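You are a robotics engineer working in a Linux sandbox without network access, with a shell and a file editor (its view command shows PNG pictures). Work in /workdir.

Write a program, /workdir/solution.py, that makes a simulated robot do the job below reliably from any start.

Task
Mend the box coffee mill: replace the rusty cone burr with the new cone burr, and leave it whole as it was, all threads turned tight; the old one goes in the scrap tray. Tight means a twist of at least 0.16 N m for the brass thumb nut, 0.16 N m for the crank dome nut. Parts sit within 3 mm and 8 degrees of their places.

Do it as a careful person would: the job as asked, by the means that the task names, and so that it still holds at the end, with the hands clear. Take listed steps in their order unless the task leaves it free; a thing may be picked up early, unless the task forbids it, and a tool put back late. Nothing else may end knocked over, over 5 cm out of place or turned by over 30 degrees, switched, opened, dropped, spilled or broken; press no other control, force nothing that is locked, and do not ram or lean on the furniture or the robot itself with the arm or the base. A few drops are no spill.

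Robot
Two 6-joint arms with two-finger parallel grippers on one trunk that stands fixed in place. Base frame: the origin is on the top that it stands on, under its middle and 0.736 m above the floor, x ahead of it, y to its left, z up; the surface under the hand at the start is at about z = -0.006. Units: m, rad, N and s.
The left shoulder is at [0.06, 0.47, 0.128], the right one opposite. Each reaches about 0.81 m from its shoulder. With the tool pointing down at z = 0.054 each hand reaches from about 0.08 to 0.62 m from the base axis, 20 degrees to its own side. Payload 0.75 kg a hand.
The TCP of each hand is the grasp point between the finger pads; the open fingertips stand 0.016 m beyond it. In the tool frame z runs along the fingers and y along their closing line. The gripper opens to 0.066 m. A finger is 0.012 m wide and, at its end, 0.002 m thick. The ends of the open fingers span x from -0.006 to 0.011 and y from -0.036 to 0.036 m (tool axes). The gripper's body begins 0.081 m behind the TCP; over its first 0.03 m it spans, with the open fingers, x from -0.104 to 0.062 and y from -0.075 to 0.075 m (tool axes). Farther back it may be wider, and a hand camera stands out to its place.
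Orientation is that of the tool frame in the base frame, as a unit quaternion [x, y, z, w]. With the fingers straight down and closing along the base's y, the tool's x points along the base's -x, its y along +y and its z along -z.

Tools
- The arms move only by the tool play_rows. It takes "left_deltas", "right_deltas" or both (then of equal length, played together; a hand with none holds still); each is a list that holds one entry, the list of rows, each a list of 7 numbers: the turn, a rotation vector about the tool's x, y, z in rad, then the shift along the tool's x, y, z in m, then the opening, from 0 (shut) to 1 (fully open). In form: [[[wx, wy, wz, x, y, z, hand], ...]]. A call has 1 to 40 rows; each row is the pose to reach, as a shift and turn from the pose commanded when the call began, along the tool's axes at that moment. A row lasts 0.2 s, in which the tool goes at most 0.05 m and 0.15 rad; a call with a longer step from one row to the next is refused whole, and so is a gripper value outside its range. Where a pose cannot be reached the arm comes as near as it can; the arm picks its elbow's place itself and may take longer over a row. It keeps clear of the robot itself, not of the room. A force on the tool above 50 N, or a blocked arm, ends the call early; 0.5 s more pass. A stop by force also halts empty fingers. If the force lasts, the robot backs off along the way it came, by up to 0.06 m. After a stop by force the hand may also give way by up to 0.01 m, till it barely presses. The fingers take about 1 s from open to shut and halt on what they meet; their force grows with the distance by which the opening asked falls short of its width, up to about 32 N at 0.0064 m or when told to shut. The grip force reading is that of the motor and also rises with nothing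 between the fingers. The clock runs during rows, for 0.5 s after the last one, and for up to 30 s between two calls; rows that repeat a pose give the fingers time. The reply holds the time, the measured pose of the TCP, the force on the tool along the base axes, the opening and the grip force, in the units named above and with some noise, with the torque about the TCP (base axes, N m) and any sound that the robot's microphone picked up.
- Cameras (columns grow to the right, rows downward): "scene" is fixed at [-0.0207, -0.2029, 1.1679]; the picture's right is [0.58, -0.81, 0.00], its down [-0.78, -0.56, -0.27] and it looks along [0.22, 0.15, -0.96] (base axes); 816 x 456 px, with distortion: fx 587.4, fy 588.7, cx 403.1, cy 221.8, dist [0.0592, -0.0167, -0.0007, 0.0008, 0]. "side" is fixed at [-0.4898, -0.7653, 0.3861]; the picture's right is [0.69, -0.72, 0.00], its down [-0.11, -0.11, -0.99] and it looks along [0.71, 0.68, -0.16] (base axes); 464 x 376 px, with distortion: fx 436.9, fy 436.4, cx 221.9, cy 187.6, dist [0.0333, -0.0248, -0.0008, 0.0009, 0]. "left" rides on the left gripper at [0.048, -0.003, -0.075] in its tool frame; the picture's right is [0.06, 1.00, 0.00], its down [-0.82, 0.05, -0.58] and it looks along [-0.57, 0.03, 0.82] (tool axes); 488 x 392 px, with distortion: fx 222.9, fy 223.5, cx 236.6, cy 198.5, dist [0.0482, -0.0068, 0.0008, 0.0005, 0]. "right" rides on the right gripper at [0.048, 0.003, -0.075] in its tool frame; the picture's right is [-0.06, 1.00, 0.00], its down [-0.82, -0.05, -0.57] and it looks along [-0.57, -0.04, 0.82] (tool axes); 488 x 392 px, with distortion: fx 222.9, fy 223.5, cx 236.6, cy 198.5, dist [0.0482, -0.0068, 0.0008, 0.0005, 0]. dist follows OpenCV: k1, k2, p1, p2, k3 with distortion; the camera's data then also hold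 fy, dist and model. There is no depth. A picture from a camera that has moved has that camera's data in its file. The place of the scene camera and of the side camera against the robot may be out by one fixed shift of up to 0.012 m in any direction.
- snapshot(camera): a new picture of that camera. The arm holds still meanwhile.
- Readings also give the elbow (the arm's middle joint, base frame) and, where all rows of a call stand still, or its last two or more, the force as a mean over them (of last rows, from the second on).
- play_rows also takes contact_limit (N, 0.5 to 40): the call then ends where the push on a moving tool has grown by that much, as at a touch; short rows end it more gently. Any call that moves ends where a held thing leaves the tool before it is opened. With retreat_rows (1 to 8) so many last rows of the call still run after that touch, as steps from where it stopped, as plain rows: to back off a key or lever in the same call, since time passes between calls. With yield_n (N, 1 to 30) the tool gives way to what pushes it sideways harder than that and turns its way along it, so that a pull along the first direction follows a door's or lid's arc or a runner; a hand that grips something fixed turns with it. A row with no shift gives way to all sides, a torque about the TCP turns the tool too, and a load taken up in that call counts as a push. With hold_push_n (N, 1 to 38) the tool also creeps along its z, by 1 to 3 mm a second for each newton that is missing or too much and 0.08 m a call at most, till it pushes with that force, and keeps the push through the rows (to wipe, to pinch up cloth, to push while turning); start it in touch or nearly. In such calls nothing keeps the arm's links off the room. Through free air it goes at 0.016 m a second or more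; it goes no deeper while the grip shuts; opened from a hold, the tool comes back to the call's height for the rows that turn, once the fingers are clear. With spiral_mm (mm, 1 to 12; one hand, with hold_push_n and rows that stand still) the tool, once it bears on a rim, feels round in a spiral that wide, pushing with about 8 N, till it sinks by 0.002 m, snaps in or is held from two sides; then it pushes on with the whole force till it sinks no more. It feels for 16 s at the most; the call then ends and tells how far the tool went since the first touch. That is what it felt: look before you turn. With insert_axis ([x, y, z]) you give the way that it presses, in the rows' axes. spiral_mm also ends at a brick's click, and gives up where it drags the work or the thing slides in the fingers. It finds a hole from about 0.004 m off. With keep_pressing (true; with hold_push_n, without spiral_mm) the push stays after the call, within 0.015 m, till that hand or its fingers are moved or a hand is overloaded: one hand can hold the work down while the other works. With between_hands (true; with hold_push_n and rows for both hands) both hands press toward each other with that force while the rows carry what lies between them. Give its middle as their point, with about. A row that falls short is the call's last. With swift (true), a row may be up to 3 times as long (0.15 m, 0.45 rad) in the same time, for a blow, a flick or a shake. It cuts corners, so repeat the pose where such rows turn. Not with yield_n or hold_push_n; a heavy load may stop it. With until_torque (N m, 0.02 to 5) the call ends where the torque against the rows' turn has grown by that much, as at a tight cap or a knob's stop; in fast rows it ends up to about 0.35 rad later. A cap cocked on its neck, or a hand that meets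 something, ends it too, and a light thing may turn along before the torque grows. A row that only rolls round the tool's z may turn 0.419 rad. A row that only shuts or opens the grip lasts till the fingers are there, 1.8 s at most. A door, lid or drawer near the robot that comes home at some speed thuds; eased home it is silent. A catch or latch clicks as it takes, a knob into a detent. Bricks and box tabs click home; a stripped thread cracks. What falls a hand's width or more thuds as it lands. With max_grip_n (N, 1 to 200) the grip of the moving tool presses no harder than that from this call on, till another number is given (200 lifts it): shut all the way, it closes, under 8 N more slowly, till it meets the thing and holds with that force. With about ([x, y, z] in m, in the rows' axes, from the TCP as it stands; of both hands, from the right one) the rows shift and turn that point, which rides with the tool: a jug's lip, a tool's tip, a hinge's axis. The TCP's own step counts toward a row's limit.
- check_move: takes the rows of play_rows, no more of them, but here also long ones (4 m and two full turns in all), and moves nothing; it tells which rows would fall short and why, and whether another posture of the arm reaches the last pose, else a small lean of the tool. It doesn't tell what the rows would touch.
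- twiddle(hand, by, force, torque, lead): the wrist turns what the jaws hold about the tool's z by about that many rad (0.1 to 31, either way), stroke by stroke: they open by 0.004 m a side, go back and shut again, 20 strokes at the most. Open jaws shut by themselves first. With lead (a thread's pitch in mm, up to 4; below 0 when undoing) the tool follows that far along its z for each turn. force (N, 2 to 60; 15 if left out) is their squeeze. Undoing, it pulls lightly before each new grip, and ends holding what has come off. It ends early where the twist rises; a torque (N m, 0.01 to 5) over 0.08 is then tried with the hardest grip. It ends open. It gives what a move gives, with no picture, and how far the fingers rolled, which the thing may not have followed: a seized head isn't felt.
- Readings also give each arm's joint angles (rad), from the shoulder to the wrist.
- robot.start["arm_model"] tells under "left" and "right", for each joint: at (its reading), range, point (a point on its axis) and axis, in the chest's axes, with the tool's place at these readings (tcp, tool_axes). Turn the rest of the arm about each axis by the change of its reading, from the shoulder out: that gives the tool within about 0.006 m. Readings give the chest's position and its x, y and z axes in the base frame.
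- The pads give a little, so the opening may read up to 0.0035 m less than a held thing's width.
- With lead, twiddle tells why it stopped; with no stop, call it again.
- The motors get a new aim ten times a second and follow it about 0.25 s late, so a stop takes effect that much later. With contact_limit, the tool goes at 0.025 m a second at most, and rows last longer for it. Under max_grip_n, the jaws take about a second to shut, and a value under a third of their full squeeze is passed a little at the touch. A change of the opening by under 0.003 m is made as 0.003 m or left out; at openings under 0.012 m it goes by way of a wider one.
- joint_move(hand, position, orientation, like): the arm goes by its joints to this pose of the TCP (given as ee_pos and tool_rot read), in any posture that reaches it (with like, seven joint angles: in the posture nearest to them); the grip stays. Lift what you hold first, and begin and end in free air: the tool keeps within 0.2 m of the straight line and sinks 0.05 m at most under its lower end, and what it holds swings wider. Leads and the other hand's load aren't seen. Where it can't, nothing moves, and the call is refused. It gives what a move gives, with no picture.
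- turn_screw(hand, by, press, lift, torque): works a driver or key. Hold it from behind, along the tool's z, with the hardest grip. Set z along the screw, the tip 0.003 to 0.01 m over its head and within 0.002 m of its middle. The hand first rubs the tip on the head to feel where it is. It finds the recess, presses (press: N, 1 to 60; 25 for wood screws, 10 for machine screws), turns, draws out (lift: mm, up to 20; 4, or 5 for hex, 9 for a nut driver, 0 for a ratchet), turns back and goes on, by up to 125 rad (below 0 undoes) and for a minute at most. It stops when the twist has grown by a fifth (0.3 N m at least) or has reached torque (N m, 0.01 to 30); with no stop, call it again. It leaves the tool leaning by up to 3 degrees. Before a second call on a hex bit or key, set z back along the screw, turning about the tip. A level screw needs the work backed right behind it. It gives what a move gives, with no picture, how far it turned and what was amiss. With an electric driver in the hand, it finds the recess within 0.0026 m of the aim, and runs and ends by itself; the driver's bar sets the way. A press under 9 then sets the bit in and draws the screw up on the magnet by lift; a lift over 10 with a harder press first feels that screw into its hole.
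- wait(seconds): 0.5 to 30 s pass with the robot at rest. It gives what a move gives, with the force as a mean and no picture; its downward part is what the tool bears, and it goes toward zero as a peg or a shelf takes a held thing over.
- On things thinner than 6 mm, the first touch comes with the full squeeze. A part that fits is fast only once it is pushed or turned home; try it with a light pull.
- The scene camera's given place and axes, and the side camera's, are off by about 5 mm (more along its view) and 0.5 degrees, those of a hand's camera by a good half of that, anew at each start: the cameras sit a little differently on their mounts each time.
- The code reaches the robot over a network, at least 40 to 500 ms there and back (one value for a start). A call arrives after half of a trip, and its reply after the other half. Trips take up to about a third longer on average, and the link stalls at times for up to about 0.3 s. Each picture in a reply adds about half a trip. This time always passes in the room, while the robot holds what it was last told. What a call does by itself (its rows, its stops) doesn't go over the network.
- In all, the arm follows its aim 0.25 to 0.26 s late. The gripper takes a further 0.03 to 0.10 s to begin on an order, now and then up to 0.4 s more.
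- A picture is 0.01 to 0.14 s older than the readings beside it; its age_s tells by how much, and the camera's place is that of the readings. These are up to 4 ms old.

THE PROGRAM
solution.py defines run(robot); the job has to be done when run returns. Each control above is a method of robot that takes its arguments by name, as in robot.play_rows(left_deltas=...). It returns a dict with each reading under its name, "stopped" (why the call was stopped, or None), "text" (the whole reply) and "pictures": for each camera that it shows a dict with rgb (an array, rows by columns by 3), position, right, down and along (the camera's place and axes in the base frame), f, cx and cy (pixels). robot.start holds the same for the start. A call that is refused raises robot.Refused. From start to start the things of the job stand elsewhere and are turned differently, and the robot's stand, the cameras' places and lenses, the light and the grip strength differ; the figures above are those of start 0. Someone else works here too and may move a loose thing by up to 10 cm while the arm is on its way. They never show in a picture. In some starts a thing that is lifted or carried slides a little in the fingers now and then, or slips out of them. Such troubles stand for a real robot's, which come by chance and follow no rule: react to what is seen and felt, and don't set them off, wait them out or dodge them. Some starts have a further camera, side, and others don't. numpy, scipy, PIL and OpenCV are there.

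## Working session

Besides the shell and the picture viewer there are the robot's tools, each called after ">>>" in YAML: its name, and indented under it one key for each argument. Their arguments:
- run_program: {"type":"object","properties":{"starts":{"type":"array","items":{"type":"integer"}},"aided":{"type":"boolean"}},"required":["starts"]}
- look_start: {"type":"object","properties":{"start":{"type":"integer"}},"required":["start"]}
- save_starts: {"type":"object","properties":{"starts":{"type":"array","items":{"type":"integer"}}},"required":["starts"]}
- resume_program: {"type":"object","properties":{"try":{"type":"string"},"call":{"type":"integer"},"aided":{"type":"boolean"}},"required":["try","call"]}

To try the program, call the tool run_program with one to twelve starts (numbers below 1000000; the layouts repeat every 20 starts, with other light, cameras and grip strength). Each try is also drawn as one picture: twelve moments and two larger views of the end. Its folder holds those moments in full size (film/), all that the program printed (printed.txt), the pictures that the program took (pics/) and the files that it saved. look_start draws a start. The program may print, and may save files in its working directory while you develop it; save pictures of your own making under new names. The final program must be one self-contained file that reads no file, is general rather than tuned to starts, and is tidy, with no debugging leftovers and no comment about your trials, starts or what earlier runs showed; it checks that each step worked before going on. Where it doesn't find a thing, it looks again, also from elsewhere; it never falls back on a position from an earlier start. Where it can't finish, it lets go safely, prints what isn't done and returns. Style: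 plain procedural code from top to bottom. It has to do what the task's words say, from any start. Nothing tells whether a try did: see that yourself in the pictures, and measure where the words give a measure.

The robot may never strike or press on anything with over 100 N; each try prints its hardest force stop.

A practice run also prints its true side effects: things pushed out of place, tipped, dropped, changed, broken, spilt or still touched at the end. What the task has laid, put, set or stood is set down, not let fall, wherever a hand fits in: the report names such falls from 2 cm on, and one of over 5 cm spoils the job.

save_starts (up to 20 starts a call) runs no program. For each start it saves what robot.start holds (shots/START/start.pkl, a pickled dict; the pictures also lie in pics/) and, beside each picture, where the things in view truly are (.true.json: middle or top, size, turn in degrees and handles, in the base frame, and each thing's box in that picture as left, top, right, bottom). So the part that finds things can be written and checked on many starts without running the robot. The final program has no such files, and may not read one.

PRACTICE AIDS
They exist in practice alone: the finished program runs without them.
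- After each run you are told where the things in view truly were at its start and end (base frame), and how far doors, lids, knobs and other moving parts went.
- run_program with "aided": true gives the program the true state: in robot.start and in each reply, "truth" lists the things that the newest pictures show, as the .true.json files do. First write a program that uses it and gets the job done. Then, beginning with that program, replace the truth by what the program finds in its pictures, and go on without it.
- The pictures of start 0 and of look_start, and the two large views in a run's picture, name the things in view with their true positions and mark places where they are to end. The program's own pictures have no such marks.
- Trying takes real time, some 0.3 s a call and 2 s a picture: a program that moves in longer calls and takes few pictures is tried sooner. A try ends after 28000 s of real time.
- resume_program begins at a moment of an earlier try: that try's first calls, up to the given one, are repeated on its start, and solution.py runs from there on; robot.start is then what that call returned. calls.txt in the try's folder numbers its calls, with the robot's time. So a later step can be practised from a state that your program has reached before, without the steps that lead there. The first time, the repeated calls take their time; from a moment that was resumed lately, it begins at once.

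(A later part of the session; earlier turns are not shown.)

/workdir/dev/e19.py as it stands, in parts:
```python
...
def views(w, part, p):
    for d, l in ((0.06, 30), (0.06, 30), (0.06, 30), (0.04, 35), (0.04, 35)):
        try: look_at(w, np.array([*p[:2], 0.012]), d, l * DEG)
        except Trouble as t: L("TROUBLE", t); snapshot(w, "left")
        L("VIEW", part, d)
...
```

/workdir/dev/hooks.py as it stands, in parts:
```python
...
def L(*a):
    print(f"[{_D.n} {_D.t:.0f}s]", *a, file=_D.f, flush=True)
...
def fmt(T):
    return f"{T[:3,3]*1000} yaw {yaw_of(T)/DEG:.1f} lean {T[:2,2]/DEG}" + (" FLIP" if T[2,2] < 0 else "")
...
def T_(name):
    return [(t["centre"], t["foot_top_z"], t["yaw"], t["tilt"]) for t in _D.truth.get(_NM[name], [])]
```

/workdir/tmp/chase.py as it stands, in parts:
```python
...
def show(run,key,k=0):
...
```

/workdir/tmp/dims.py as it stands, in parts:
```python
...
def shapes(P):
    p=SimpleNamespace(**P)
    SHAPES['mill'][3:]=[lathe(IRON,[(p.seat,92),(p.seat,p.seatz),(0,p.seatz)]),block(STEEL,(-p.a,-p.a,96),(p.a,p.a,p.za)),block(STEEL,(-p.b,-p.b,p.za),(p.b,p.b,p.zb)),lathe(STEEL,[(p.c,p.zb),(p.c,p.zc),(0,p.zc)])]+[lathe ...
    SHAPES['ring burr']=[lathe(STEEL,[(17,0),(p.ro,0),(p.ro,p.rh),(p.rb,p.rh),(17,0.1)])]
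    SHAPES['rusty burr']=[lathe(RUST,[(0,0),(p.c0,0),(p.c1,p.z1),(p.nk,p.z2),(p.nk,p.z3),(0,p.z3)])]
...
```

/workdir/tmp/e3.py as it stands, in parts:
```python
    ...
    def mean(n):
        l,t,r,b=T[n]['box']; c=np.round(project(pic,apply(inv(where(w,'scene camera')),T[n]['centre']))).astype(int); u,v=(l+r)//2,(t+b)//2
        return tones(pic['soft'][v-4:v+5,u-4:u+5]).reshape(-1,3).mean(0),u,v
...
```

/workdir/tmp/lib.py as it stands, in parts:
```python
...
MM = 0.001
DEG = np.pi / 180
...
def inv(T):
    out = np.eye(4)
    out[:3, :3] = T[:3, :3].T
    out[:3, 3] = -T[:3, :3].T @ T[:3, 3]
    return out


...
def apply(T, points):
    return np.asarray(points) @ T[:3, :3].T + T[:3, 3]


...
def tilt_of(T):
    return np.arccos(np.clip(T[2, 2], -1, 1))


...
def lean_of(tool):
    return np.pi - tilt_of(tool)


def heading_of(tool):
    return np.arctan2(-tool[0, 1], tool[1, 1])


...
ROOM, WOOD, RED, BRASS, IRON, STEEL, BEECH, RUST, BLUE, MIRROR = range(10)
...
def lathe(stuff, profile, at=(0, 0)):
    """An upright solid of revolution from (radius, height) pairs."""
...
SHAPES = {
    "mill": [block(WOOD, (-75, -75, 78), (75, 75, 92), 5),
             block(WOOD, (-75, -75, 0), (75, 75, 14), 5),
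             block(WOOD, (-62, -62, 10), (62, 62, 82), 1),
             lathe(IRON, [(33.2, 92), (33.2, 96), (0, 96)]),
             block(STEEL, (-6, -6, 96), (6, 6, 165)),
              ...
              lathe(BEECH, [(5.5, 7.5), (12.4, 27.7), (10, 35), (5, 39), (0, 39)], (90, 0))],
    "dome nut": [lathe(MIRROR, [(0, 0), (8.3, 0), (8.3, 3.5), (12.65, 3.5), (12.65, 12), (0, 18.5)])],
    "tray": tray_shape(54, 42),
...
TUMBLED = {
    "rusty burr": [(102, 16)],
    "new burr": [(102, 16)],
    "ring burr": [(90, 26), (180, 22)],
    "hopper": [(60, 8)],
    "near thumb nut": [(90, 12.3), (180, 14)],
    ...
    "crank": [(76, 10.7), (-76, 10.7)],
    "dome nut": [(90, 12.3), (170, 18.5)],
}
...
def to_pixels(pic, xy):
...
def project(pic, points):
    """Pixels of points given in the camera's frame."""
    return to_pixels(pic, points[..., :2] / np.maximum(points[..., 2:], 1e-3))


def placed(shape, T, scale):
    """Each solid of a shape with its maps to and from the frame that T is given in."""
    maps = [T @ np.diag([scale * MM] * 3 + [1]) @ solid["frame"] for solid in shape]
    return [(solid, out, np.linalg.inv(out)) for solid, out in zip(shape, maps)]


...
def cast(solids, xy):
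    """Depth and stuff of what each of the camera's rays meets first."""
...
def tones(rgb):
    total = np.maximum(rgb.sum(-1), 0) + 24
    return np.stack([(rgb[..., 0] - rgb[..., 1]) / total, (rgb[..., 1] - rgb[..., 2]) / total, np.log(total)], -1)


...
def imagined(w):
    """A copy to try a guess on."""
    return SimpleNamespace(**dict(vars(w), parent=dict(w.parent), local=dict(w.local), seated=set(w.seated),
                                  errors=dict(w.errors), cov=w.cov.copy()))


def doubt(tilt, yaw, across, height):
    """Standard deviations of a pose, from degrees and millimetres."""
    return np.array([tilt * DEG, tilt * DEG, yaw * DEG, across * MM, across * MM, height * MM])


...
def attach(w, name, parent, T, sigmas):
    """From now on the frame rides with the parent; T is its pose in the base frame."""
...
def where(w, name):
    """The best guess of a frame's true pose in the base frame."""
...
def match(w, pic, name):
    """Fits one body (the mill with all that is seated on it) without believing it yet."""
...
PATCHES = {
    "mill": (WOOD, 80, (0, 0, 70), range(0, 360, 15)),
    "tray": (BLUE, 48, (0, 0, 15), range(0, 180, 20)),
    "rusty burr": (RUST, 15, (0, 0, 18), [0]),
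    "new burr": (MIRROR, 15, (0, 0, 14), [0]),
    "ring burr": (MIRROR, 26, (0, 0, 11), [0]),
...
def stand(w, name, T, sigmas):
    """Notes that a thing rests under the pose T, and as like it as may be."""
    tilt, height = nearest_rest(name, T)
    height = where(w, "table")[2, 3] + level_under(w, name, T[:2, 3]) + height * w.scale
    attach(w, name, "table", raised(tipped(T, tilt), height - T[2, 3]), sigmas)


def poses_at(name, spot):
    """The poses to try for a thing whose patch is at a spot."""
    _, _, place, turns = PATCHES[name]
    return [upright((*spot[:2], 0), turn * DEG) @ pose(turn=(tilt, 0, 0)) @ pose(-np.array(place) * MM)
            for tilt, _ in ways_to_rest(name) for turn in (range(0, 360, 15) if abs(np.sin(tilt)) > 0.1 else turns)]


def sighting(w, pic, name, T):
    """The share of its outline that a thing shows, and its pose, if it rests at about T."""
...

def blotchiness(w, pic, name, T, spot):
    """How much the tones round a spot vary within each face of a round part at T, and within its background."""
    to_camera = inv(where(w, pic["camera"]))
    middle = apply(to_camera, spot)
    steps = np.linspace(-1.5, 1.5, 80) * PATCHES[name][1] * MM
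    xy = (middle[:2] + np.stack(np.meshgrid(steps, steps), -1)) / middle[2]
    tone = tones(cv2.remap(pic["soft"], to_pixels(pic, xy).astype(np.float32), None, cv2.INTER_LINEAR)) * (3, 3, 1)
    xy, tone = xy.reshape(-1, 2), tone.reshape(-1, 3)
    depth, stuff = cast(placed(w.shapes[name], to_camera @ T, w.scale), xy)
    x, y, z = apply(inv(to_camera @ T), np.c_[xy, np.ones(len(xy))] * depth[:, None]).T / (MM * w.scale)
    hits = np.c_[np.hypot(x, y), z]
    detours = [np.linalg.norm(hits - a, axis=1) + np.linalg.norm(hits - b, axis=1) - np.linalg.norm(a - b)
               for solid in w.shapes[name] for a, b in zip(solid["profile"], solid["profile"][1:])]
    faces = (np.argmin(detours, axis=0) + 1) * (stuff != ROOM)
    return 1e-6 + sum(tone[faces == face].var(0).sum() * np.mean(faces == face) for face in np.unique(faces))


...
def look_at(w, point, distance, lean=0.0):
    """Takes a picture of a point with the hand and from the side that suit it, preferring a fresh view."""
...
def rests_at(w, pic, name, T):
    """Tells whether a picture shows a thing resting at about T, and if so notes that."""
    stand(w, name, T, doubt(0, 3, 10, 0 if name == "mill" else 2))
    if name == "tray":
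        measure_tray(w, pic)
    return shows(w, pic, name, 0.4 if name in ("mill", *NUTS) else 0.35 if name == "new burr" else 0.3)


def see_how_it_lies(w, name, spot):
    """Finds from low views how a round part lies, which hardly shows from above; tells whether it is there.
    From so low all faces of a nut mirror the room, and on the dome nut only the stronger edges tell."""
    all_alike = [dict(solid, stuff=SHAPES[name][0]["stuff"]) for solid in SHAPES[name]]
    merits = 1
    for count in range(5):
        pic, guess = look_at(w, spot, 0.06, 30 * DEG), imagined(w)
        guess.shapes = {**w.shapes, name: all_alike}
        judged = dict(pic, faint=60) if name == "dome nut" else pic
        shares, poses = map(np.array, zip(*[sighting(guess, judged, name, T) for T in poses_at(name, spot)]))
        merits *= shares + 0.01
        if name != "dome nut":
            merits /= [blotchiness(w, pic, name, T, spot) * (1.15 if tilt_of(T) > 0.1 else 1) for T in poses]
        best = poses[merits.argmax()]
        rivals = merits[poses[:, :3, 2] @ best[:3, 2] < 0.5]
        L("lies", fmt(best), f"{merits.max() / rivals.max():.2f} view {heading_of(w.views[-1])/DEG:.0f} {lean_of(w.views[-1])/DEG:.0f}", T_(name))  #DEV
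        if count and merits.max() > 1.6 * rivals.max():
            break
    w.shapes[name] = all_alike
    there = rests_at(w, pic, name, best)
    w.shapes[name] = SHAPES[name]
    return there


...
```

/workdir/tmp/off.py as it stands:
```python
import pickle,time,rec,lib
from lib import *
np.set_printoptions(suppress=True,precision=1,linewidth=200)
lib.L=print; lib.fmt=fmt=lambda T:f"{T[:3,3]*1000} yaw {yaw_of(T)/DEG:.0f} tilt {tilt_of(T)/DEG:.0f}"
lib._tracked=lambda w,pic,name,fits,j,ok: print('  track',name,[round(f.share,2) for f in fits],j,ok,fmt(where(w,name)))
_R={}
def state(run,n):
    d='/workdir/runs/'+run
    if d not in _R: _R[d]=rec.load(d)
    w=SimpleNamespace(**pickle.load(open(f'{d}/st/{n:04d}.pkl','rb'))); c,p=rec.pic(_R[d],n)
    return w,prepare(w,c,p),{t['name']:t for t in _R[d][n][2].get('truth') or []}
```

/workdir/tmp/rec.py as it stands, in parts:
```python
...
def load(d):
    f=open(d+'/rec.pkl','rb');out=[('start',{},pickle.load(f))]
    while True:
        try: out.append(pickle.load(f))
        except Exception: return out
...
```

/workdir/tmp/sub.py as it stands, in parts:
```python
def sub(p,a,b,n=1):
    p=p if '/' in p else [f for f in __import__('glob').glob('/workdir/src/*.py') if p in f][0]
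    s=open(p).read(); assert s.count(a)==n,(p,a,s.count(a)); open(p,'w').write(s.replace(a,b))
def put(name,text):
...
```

```bash
cd /workdir/tmp && cat sub.py && cat > ed.py <<'E'
from sub import *
put('blotchiness','''def close_up(w, pic, name, spot):
    """A square of the camera's rays round a part at a spot, and the tones that they show."""
    middle = apply(inv(where(w, pic["camera"])), spot)
    steps = np.linspace(-1.5, 1.5, 80) * PATCHES[name][1] * MM
    xy = (middle[:2] + np.stack(np.meshgrid(steps, steps), -1)) / middle[2]
    return xy, tones(cv2.remap(pic["soft"], to_pixels(pic, xy).astype(np.float32), None, cv2.INTER_LINEAR))


def blotchiness(w, pic, name, T, spot):
    """How much the tones round a spot vary within each face of a round part at T, and within its background."""
    to_camera = inv(where(w, pic["camera"]))
    xy, tone = close_up(w, pic, name, spot)
    xy, tone = xy.reshape(-1, 2), tone.reshape(-1, 3) * (3, 3, 1)
    depth, stuff = cast(placed(w.shapes[name], to_camera @ T, w.scale), xy)
    x, y, z = apply(inv(to_camera @ T), np.c_[xy, np.ones(len(xy))] * depth[:, None]).T / (MM * w.scale)
    hits = np.c_[np.hypot(x, y), z]
    detours = [np.linalg.norm(hits - a, axis=1) + np.linalg.norm(hits - b, axis=1) - np.linalg.norm(a - b)
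               for solid in w.shapes[name] for a, b in zip(solid["profile"], solid["profile"][1:])]
    faces = (np.argmin(detours, axis=0) + 1) * (stuff != ROOM)
    return 1e-6 + sum(tone[faces == face].var(0).sum() * np.mean(faces == face) for face in np.unique(faces))


def bore_merits(w, pic, poses, spot):
    """The dome nut's bore shows as a black dot; how well each pose agrees with that dot, or with there being none."""
    xy, tone = close_up(w, pic, "dome nut", spot)
    blackness = cv2.blur(cv2.morphologyEx(tone[..., 2], cv2.MORPH_BLACKHAT, np.ones((19, 19), np.uint8)), (5, 5))
    axes, bores = (inv(where(w, pic["camera"])) @ poses)[:, :3, 2:].T.swapaxes(1, 2)
    facing = (axes * bores).sum(1) / np.linalg.norm(bores, axis=1)
    L("black", f"{blackness.max():.2f}")  #DEV
    if blackness.max() < 0.45:
        return np.clip(1.6 - 4 * facing, 0.1, 1)
    misses = np.linalg.norm(bores[:, :2] - xy.reshape(-1, 2)[blackness.argmax()] * bores[:, 2:], axis=1)
    return 0.03 + (facing > 0) / (1 + (misses / (3 * MM)) ** 2)
''')
E
python3 ed.py && cat ../src/*.py > lib.py && cat > dome2.py <<'E'
from off import *
S=pickle.load(open('dome.pkl','rb')); name='dome nut'
B=[]; lib.L=lambda *a:B.append(a[1])
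TUMBLED[name]=[(90,12.3),(147,17.7),(180,18.5)]
out=[]
for run,n,lab,d,w,pic,p in S[5:]:
    w.shapes=dict(SHAPES); w.parent.pop(name,None)
    if 'mill' not in w.parent: continue
    shares,poses=map(np.array,zip(*[sighting(w,dict(pic,faint=60),name,T) for T in poses_at(name,p)]))
    b=bore_merits(w,pic,poses,p); m=b*(shares+.01)**.3; best=poses[m.argmax()]
    print(run,n,lab,'black',B[-1],'best tilt',round(tilt_of(best)/DEG),'side',round(np.arctan2(best[1,2],best[0,2])/DEG),f'bore {b[m.argmax()]:.2f} up {b[0]:.2f} shares best {shares[m.argmax()]:.2f} up {shares[0]:.2f} max side {shares[1:25].max():.2f} ratio {m.max()/m[poses[:,:3,2]@best[:3,2]<.5].max():.2f}')
E
OMP_NUM_THREADS=1 python3 dome2.py
```

```text
def sub(p,a,b,n=1):
    p=p if '/' in p else [f for f in __import__('glob').glob('/workdir/src/*.py') if p in f][0]
    s=open(p).read(); assert s.count(a)==n,(p,a,s.count(a)); open(p,'w').write(s.replace(a,b))
def put(name,text):
    "replace a whole top-level function"
    import re,glob
    for p in glob.glob('/workdir/src/*.py'):
        s=open(p).read(); m=re.search(r'^def %s\(.*?(?=^\S|\Z)'%name,s,re.S|re.M)
        if m:
            open(p,'w').write(s[:m.start()]+(text.strip('\n')+('\n\n\n' if name!='run' else '\n') if text else '')+s[m.end():]); return
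    raise KeyError(name)
037 88 0 black 0.73 best tilt 90 side -138 bore 0.18 up 0.03 shares best 0.16 up 0.24 max side 0.20 ratio 2.20
037 90 0 black 0.49 best tilt 90 side -44 bore 0.14 up 0.03 shares best 0.13 up 0.20 max side 0.14 ratio 1.88
037 92 0 black 0.57 best tilt 90 side 72 bore 0.12 up 0.03 shares best 0.09 up 0.18 max side 0.12 ratio 1.57
037 95 0 black 0.92 best tilt 90 side -105 bore 0.13 up 0.03 shares best 0.13 up 0.23 max side 0.15 ratio 1.82
037 98 0 black 0.71 best tilt 90 side -33 bore 0.11 up 0.03 shares best 0.09 up 0.17 max side 0.12 ratio 1.12
037 128 180 black 0.55 best tilt 90 side 2 bore 0.16 up 0.03 shares best 0.12 up 0.09 max side 0.12 ratio 2.00
037 130 180 black 0.73 best tilt 90 side 119 bore 0.61 up 0.03 shares best 0.13 up 0.14 max side 0.18 ratio 3.34
037 133 180 black 1.17 best tilt 147 side -91 bore 0.81 up 0.03 shares best 0.22 up 0.21 max side 0.22 ratio 3.55
037 135 180 black 1.67 best tilt 147 side -92 bore 1.00 up 0.03 shares best 0.20 up 0.15 max side 0.23 ratio 5.96
037 138 180 black 0.85 best tilt 90 side 58 bore 0.29 up 0.03 shares best 0.07 up 0.12 max side 0.11 ratio 2.32
042 236 147 black 1.86 best tilt 147 side -72 bore 1.00 up 0.03 shares best 0.26 up 0.22 max side 0.29 ratio 3.91
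042 239 147 black 0.59 best tilt 90 side 61 bore 0.27 up 0.03 shares best 0.08 up 0.11 max side 0.13 ratio 3.21
042 267 180 black 1.35 best tilt 180 side -90 bore 0.89 up 0.03 shares best 0.24 up 0.25 max side 0.16 ratio 11.21
042 269 180 black 1.72 best tilt 180 side -90 bore 0.84 up 0.03 shares best 0.24 up 0.13 max side 0.18 ratio 11.28
042 296 90 black 0.45 best tilt 90 side 110 bore 1.00 up 1.00 shares best 0.15 up 0.11 max side 0.15 ratio 1.07
042 299 90 black 0.68 best tilt 90 side -166 bore 0.22 up 0.03 shares best 0.15 up 0.09 max side 0.24 ratio 2.84
042 325 0 black 0.82 best tilt 90 side -166 bore 0.17 up 0.03 shares best 0.15 up 0.29 max side 0.21 ratio 2.17
042 327 0 black 0.61 best tilt 90 side -54 bore 0.15 up 0.03 shares best 0.11 up 0.22 max side 0.15 ratio 1.40
046 115 -1 black 0.59 best tilt 90 side -30 bore 0.11 up 0.03 shares best 0.10 up 0.17 max side 0.14 ratio 1.24
046 118 -1 black 0.43 best tilt 0 side 0 bore 1.00 up 1.00 shares best 0.16 up 0.16 max side 0.10 ratio 1.13
057 713 90 black 0.56 best tilt 90 side -151 bore 0.15 up 0.03 shares best 0.12 up 0.18 max side 0.15 ratio 2.08
057 715 90 black 0.57 best tilt 90 side -74 bore 0.18 up 0.03 shares best 0.10 up 0.12 max side 0.16 ratio 1.78
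057 718 90 black 1.87 best tilt 90 side 60 bore 0.85 up 0.03 shares best 0.16 up 0.13 max side 0.16 ratio 9.02
057 720 90 black 1.71 best tilt 90 side 60 bore 0.60 up 0.03 shares best 0.06 up 0.13 max side 0.09 ratio 3.87
057 793 90 black 1.66 best tilt 90 side 74 bore 0.45 up 0.03 shares best 0.09 up 0.15 max side 0.11 ratio 1.68
057 796 90 black 1.74 best tilt 180 side -90 bore 0.99 up 0.03 shares best 0.26 up 0.27 max side 0.18 ratio 10.81
057 872 90 black 1.46 best tilt 90 side -73 bore 0.47 up 0.03 shares best 0.08 up 0.18 max side 0.11 ratio 1.45
057 875 90 black 1.62 best tilt 147 side 60 bore 0.51 up 0.03 shares best 0.07 up 0.13 max side 0.11 ratio 1.67
057 963 90 black 1.49 best tilt 90 side 60 bore 0.46 up 0.03 shares best 0.08 up 0.15 max side 0.11 ratio 1.48
057 966 90 black 1.67 best tilt 147 side -91 bore 0.90 up 0.03 shares best 0.12 up 0.25 max side 0.14 ratio 4.54
057 1036 90 black 1.49 best tilt 90 side -45 bore 0.46 up 0.03 shares best 0.10 up 0.17 max side 0.11 ratio 1.37
057 1039 90 black 1.36 best tilt 147 side 44 bore 0.55 up 0.03 shares best 0.06 up 0.14 max side 0.10 ratio 2.03
057 1133 90 black 1.58 best tilt 180 side -90 bore 1.03 up 0.03 shares best 0.14 up 0.14 max side 0.09 ratio 6.06
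057 1136 90 black 1.73 best tilt 90 side -88 bore 0.85 up 0.03 shares best 0.05 up 0.21 max side 0.11 ratio 2.53
057 1221 90 black 1.38 best tilt 147 side 59 bore 0.54 up 0.03 shares best 0.08 up 0.16 max side 0.13 ratio 1.52
057 1224 90 black 1.49 best tilt 147 side -30 bore 0.46 up 0.03 shares best 0.07 up 0.19 max side 0.13 ratio 1.31
057 1302 90 black 1.43 best tilt 90 side 90 bore 0.49 up 0.03 shares best 0.09 up 0.15 max side 0.11 ratio 1.40
057 1305 90 black 1.51 best tilt 180 side -90 bore 0.92 up 0.03 shares best 0.19 up 0.23 max side 0.14 ratio 8.01
```

```bash
cd /workdir/tmp && cat > ed.py <<'E'
from sub import *
sub('60_','''    blackness = cv2.blur(cv2.morphologyEx(tone[..., 2], cv2.MORPH_BLACKHAT, np.ones((19, 19), np.uint8)), (5, 5))
''','''    brightness = cv2.blur(tone[..., 2], (3, 3))
    blackness = cv2.erode(brightness, cv2.circle(np.zeros((21, 21), np.uint8), (10, 10), 10, 1)) - brightness
''')
sub('20_','''(12.65, 12), (0, 18.5)])],''','''(12.65, 12), (0, 18.5)]),
                 lathe(IRON, [(0, -0.1), (3.2, -0.1)])],''')
E
python3 ed.py && cat ../src/*.py > lib.py && OMP_NUM_THREADS=1 python3 dome2.py
```

```text
037 88 0 black 0.13 best tilt 0 side 0 bore 1.00 up 1.00 shares best 0.24 up 0.24 max side 0.20 ratio 1.06
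037 90 0 black 0.06 best tilt 0 side 0 bore 1.00 up 1.00 shares best 0.20 up 0.20 max side 0.14 ratio 1.12
037 92 0 black 0.06 best tilt 0 side 0 bore 1.00 up 1.00 shares best 0.18 up 0.18 max side 0.12 ratio 1.11
037 95 0 black 0.11 best tilt 0 side 0 bore 1.00 up 1.00 shares best 0.23 up 0.23 max side 0.15 ratio 1.13
037 98 0 black 0.05 best tilt 0 side 0 bore 1.00 up 1.00 shares best 0.17 up 0.17 max side 0.12 ratio 1.11
037 128 180 black 0.08 best tilt 147 side -99 bore 0.96 up 1.00 shares best 0.17 up 0.09 max side 0.11 ratio 1.08
037 130 180 black 0.21 best tilt 147 side -91 bore 1.00 up 1.00 shares best 0.23 up 0.14 max side 0.18 ratio 1.07
037 133 180 black 0.91 best tilt 147 side -93 bore 1.02 up 0.03 shares best 0.28 up 0.21 max side 0.22 ratio 4.65
037 135 180 black 1.46 best tilt 147 side -100 bore 0.98 up 0.03 shares best 0.24 up 0.15 max side 0.23 ratio 5.39
037 138 180 black 0.16 best tilt 147 side -93 bore 1.00 up 1.00 shares best 0.14 up 0.12 max side 0.11 ratio 1.03
042 236 147 black 1.74 best tilt 147 side -66 bore 1.01 up 0.03 shares best 0.24 up 0.22 max side 0.29 ratio 4.26
042 239 147 black 0.15 best tilt 147 side -65 bore 1.00 up 1.00 shares best 0.18 up 0.11 max side 0.12 ratio 1.14
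042 267 180 black 1.20 best tilt 180 side -90 bore 0.86 up 0.03 shares best 0.28 up 0.25 max side 0.16 ratio 11.83
042 269 180 black 1.43 best tilt 147 side 47 bore 0.55 up 0.03 shares best 0.15 up 0.13 max side 0.18 ratio 2.63
042 296 90 black 0.10 best tilt 90 side 110 bore 1.00 up 1.00 shares best 0.16 up 0.11 max side 0.16 ratio 1.08
042 299 90 black 0.25 best tilt 90 side 104 bore 1.00 up 1.00 shares best 0.24 up 0.09 max side 0.24 ratio 1.11
042 325 0 black 0.18 best tilt 0 side 0 bore 1.00 up 1.00 shares best 0.29 up 0.29 max side 0.21 ratio 1.10
042 327 0 black 0.13 best tilt 0 side 0 bore 1.00 up 1.00 shares best 0.22 up 0.22 max side 0.15 ratio 1.11
046 115 -1 black 0.02 best tilt 0 side 0 bore 1.00 up 1.00 shares best 0.17 up 0.17 max side 0.14 ratio 1.06
046 118 -1 black 0.11 best tilt 0 side 0 bore 1.00 up 1.00 shares best 0.16 up 0.16 max side 0.10 ratio 1.13
057 713 90 black 0.15 best tilt 0 side 0 bore 1.00 up 1.00 shares best 0.18 up 0.18 max side 0.15 ratio 1.04
057 715 90 black 0.12 best tilt 147 side 164 bore 1.00 up 1.00 shares best 0.16 up 0.12 max side 0.14 ratio 1.03
057 718 90 black 1.86 best tilt 90 side 59 bore 0.90 up 0.03 shares best 0.18 up 0.13 max side 0.18 ratio 7.29
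057 720 90 black 1.56 best tilt 90 side 60 bore 0.59 up 0.03 shares best 0.05 up 0.13 max side 0.09 ratio 4.10
057 793 90 black 1.66 best tilt 90 side 75 bore 0.42 up 0.03 shares best 0.09 up 0.15 max side 0.11 ratio 1.12
057 796 90 black 1.72 best tilt 180 side -90 bore 0.98 up 0.03 shares best 0.30 up 0.27 max side 0.18 ratio 11.74
057 872 90 black 1.36 best tilt 147 side 1 bore 1.03 up 0.03 shares best 0.08 up 0.18 max side 0.11 ratio 1.93
057 875 90 black 1.49 best tilt 180 side -90 bore 1.00 up 0.03 shares best 0.19 up 0.13 max side 0.11 ratio 3.22
057 963 90 black 1.43 best tilt 147 side -30 bore 0.82 up 0.03 shares best 0.08 up 0.15 max side 0.11 ratio 2.03
057 966 90 black 1.59 best tilt 147 side 30 bore 0.93 up 0.03 shares best 0.11 up 0.25 max side 0.12 ratio 1.21
057 1036 90 black 1.41 best tilt 90 side -46 bore 0.48 up 0.03 shares best 0.10 up 0.17 max side 0.11 ratio 1.03
057 1039 90 black 1.25 best tilt 180 side -90 bore 0.97 up 0.03 shares best 0.18 up 0.14 max side 0.10 ratio 2.75
057 1133 90 black 1.48 best tilt 180 side -90 bore 1.01 up 0.03 shares best 0.18 up 0.14 max side 0.09 ratio 6.05
057 1136 90 black 1.73 best tilt 180 side -90 bore 0.78 up 0.03 shares best 0.24 up 0.21 max side 0.11 ratio 1.16
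057 1221 90 black 1.29 best tilt 180 side -90 bore 0.96 up 0.03 shares best 0.18 up 0.16 max side 0.13 ratio 2.38
057 1224 90 black 1.37 best tilt 147 side -31 bore 0.90 up 0.03 shares best 0.12 up 0.19 max side 0.13 ratio 3.58
057 1302 90 black 1.36 best tilt 90 side 88 bore 0.54 up 0.03 shares best 0.11 up 0.15 max side 0.11 ratio 1.59
057 1305 90 black 1.37 best tilt 180 side -90 bore 0.94 up 0.03 shares best 0.24 up 0.23 max side 0.14 ratio 9.71
```

```bash
cd /workdir/tmp && cat > dome3.py <<'E'
from off import *
S=pickle.load(open('dome.pkl','rb')); name='dome nut'
TUMBLED[name]=[(90,12.3),(147,17.7),(180,18.5)]
ims=[]
for run,n,lab,d,w,pic,p in S:
    if not(n in (88,90,325,115,118,267,269,720,718,713) or n>790 and n<1140): continue
    w.shapes=dict(SHAPES); w.parent.pop(name,None)
    P=poses_at(name,p); pic=dict(pic,faint=60,marks=[])
    T0=P[0] if lab<=0 else P[-1] if n not in (720,718,713) else P[11]
    share,T=sighting(w,pic,name,T0)
    c=apply(inv(where(w,pic['camera'])),p); u,v=project(pic,c); r=pic['f']*0.024/c[2]; k=150/r
    M=np.array([[k,0,150-u*k],[0,k,150-v*k]])
    im=cv2.warpAffine(pic['rgb'][...,::-1],M,(300,300),flags=cv2.INTER_CUBIC)
    Q,hit=pic['marks'][-1]
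    for q,h in zip(project(pic,Q),hit): cv2.circle(im,tuple(np.round(M@np.r_[q,1]).astype(int).tolist()),1,(0,255,0) if h>.15 else (255,0,255),-1)
    cv2.putText(im,f"{run}:{n} {share:.2f}",(2,12),0,.42,(0,0,255),1); ims.append(im)
while len(ims)%5: ims.append(ims[0]*0)
cv2.imwrite('v.jpg',np.vstack([np.hstack(ims[i:i+5]) for i in range(0,len(ims),5)]))
E
OMP_NUM_THREADS=1 python3 dome3.py
```

```text
(no output)
```

View /workdir/tmp/v.jpg

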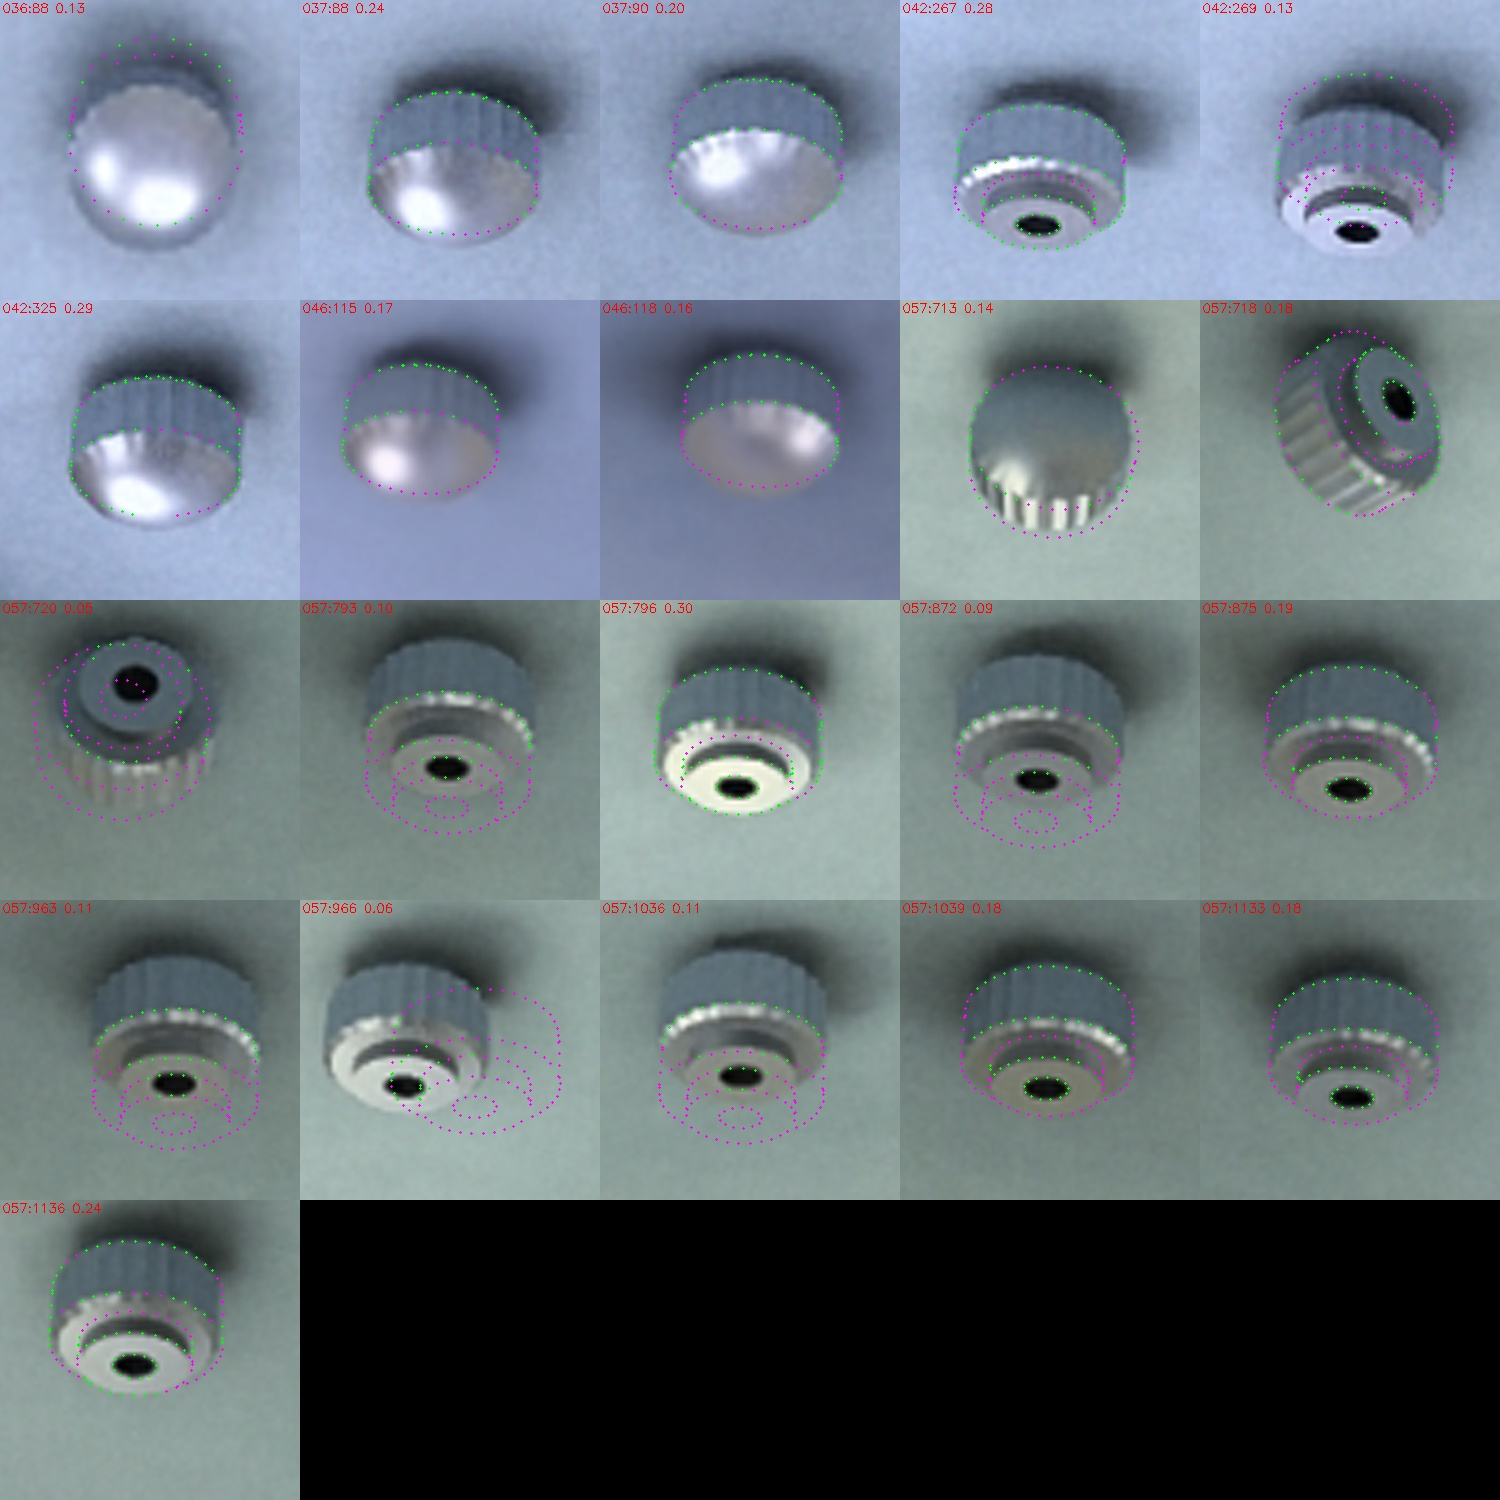

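```bash
cd /workdir/tmp && cat > ed.py <<'E'
from sub import *
put('bore_merits','''def judge_by_faces(w, pic, name, spot):
    """A merit and a pose for each way in which a round part may lie at a spot."""
    for T in poses_at(name, spot):
        share, T = sighting(w, pic, name, T)
        yield (share + 0.01) / blotchiness(w, pic, name, T, spot) / (1.15 if tilt_of(T) > 0.1 else 1), T


def judge_by_bore(w, pic, name, spot):
    """The same for the dome nut, whose faces tell little, but whose bore shows as a black dot."""
    xy, tone = close_up(w, pic, name, spot)
    brightness = cv2.blur(tone[..., 2], (3, 3))
    blackness = cv2.erode(brightness, cv2.circle(np.zeros((21, 21), np.uint8), (10, 10), 10, 1)) - brightness
    camera, guess, pic = where(w, pic["camera"]), imagined(w), dict(pic, faint=60)
    ray = camera[:3, :3] @ np.r_[xy.reshape(-1, 2)[blackness.argmax()], 1]
    for T in poses_at(name, spot):
        facing = T[:3, 2] @ (spot - camera[:3, 3]) / np.linalg.norm(spot - camera[:3, 3])
        if blackness.max() < 0.5:
            share, T = sighting(w, pic, name, T)
            yield (share + 0.01) ** 0.3 * np.clip(1.8 - 4 * facing, 0.1, 1), T
        else:
            stand(guess, name, T, np.zeros(6))
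            T[:3, 3] = camera[:3, 3] + ray * (where(guess, name) - camera)[2, 3] / ray[2]
            attach(guess, name, pic["camera"], T, doubt(3, 0, 0.4, 0.4))
            yield match(guess, pic, name).share * (facing > 0) + 0.01, T
''')
put('see_how_it_lies','''def see_how_it_lies(w, name, spot):
    """Finds from low views how a round part lies, which hardly shows from above; tells whether it is there.
    From so low all faces of a nut mirror the room."""
    all_alike = [dict(solid, stuff=SHAPES[name][0]["stuff"]) for solid in SHAPES[name]]
    judge, merits = judge_by_bore if name == "dome nut" else judge_by_faces, 1
    for count in range(5):
        pic, guess = look_at(w, spot, 0.06, 30 * DEG), imagined(w)
        guess.shapes = {**w.shapes, name: all_alike}
        votes, poses = map(np.array, zip(*judge(guess, pic, name, spot)))
        merits *= votes
        best = poses[merits.argmax()]
        rivals = merits[poses[:, :3, 2] @ best[:3, 2] < 0.5]
        L("lies", fmt(best), f"{merits.max() / rivals.max():.2f} view {heading_of(w.views[-1])/DEG:.0f} {lean_of(w.views[-1])/DEG:.0f}", T_(name))  #DEV
        if count and merits.max() > 1.6 * rivals.max():
            break
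    w.shapes[name] = all_alike
    there = rests_at(w, pic, name, best)
    w.shapes[name] = SHAPES[name]
    return there
''')
sub('20_','[(90, 12.3), (170, 18.5)]','[(90, 12.3), (147, 17.7), (180, 18.5)]')
E
python3 ed.py && cat ../src/*.py > lib.py && cat > dome2.py <<'E'
from off import *
S=pickle.load(open('dome.pkl','rb')); name='dome nut'
lib._tracked=lambda w,pic,name,fits,j,ok:F.append(fits[0].share)
first={88,95,128,236,267,296,325,115,713,793,872,963,1036,1133,1221,1302}
for run,n,lab,d,w,pic,p in S[5:]:
    w.shapes=dict(SHAPES); w.parent.pop(name,None); F=[]
    w.shapes[name]=[dict(s,stuff=MIRROR) for s in SHAPES[name]]
    if n in first: m=1; print()
    v,poses=map(np.array,zip(*judge_by_bore(w,pic,name,p)))
    m=m*v; best=poses[m.argmax()]; out=[]
    for sh in (w.shapes[name],SHAPES[name]):
        g=imagined(w); g.shapes={**w.shapes,name:sh}
        out.append(np.linalg.norm((where(g,name)-best)[:2,3])*1000 if rests_at(g,pic,name,best) else -1)
    print(run,n,lab,'this',round(tilt_of(poses[v.argmax()])/DEG),f'{v.max():.2f}','best tilt',round(tilt_of(best)/DEG),'side',round(np.arctan2(best[1,2],best[0,2])/DEG),f'ratio {m.max()/m[poses[:,:3,2]@best[:3,2]<.5].max():.2f} rests',np.array(F)*100,np.array(out))
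E
OMP_NUM_THREADS=1 python3 dome2.py
```

```text
037 88 0 this 0 0.66 best tilt 0 side 0 ratio 1.06 rests [70.9 70.9] [2.1 2.1]
037 90 0 this 0 0.63 best tilt 0 side 0 ratio 1.32 rests [62.5 62.5] [1.7 1.7]
037 92 0 this 0 0.60 best tilt 0 side 0 ratio 1.76 rests [57.3 57.3] [0.5 0.5]

037 95 0 this 0 0.65 best tilt 0 side 0 ratio 1.13 rests [66.9 66.9] [1.9 1.9]
037 98 0 this 0 0.59 best tilt 0 side 0 ratio 1.33 rests [50.2 50.2] [2.7 2.7]

037 128 180 this 147 0.57 best tilt 147 side -99 ratio 1.06 rests [59.5 58.2] [2. 2.]
037 130 180 this 147 0.65 best tilt 147 side -105 ratio 1.16 rests [43.2 43.2] [2.5 2.5]
037 133 180 this 147 0.26 best tilt 147 side -105 ratio 2.96 rests [64.2 67.1] [0.2 0.1]
037 135 180 this 147 0.24 best tilt 147 side -105 ratio 5.43 rests [67.6 67.5] [1.5 1.2]
037 138 180 this 147 0.56 best tilt 147 side -106 ratio 5.55 rests [49.9 49.9] [7.1 7.1]

042 236 147 this 147 0.30 best tilt 147 side -75 ratio 1.92 rests [64.2 36.7] [ 1.8 -1. ]
042 239 147 this 147 0.62 best tilt 147 side -71 ratio 2.29 rests [57.4 56.1] [2.4 2.1]

042 267 180 this 180 0.23 best tilt 180 side -90 ratio 2.14 rests [65.  67.3] [3.1 3.1]
042 269 180 this 180 0.21 best tilt 180 side -90 ratio 4.31 rests [68.5 39.7] [ 4.9 -1. ]

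042 296 90 this 90 0.59 best tilt 90 side 110 ratio 1.08 rests [45.3 45.3] [6.6 6.6]
042 299 90 this 90 0.66 best tilt 90 side 104 ratio 1.44 rests [68.3 68.3] [0.6 0.6]

042 325 0 this 0 0.70 best tilt 0 side 0 ratio 1.10 rests [76. 76.] [2.2 2.2]
042 327 0 this 0 0.64 best tilt 0 side 0 ratio 1.24 rests [63.1 63.1] [1.7 1.7]

046 115 -1 this 0 0.60 best tilt 0 side 0 ratio 1.06 rests [59.8 59.8] [2.2 2.2]
046 118 -1 this 0 0.59 best tilt 0 side 0 ratio 1.37 rests [54.6 54.6] [1.1 1.1]

057 713 90 this 0 0.61 best tilt 0 side 0 ratio 1.04 rests [58.4 58.4] [3.8 3.8]
057 715 90 this 147 0.59 best tilt 0 side 0 ratio 1.02 rests [46.1 46.1] [10.3 10.3]
057 718 90 this 90 0.17 best tilt 90 side 60 ratio 2.69 rests [53.3 52.7] [3.1 3.1]
057 720 90 this 147 0.11 best tilt 90 side 60 ratio 3.95 rests [40.8 38.8] [ 3.8 -1. ]

057 793 90 this 180 0.16 best tilt 180 side -90 ratio 2.49 rests [54.3 56.9] [0.3 0.2]
057 796 90 this 180 0.29 best tilt 180 side -90 ratio 36.32 rests [69.8 70.3] [3. 3.]

057 872 90 this 180 0.17 best tilt 180 side -90 ratio 2.27 rests [57.5 59.9] [2.9 2.9]
057 875 90 this 180 0.15 best tilt 180 side -90 ratio 7.55 rests [51.4 54.8] [1.1 1.1]

057 963 90 this 180 0.15 best tilt 180 side -90 ratio 1.70 rests [49.3 52.9] [1.8 1.7]
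057 966 90 this 180 0.23 best tilt 180 side -90 ratio 25.98 rests [70.8 71.2] [3.8 3.9]

057 1036 90 this 180 0.17 best tilt 180 side -90 ratio 1.92 rests [57.1 59.3] [3.8 3.9]
057 1039 90 this 180 0.15 best tilt 180 side -90 ratio 5.89 rests [52.6 56. ] [1.3 1.5]

057 1133 90 this 180 0.16 best tilt 180 side -90 ratio 2.33 rests [54.7 55.7] [0.4 0.5]
057 1136 90 this 180 0.20 best tilt 180 side -90 ratio 34.19 rests [66.5 68.2] [3.8 3.9]

057 1221 90 this 180 0.16 best tilt 180 side -90 ratio 1.67 rests [51.6 53.6] [1.4 1.4]
057 1224 90 this 180 0.18 best tilt 180 side -90 ratio 5.39 rests [60.  62.2] [3.9 4. ]

057 1302 90 this 180 0.16 best tilt 180 side -90 ratio 1.77 rests [49.8 52.9] [0.9 0.9]
057 1305 90 this 180 0.22 best tilt 180 side -90 ratio 24.38 rests [67.7 69.2] [3.5 3.5]
```

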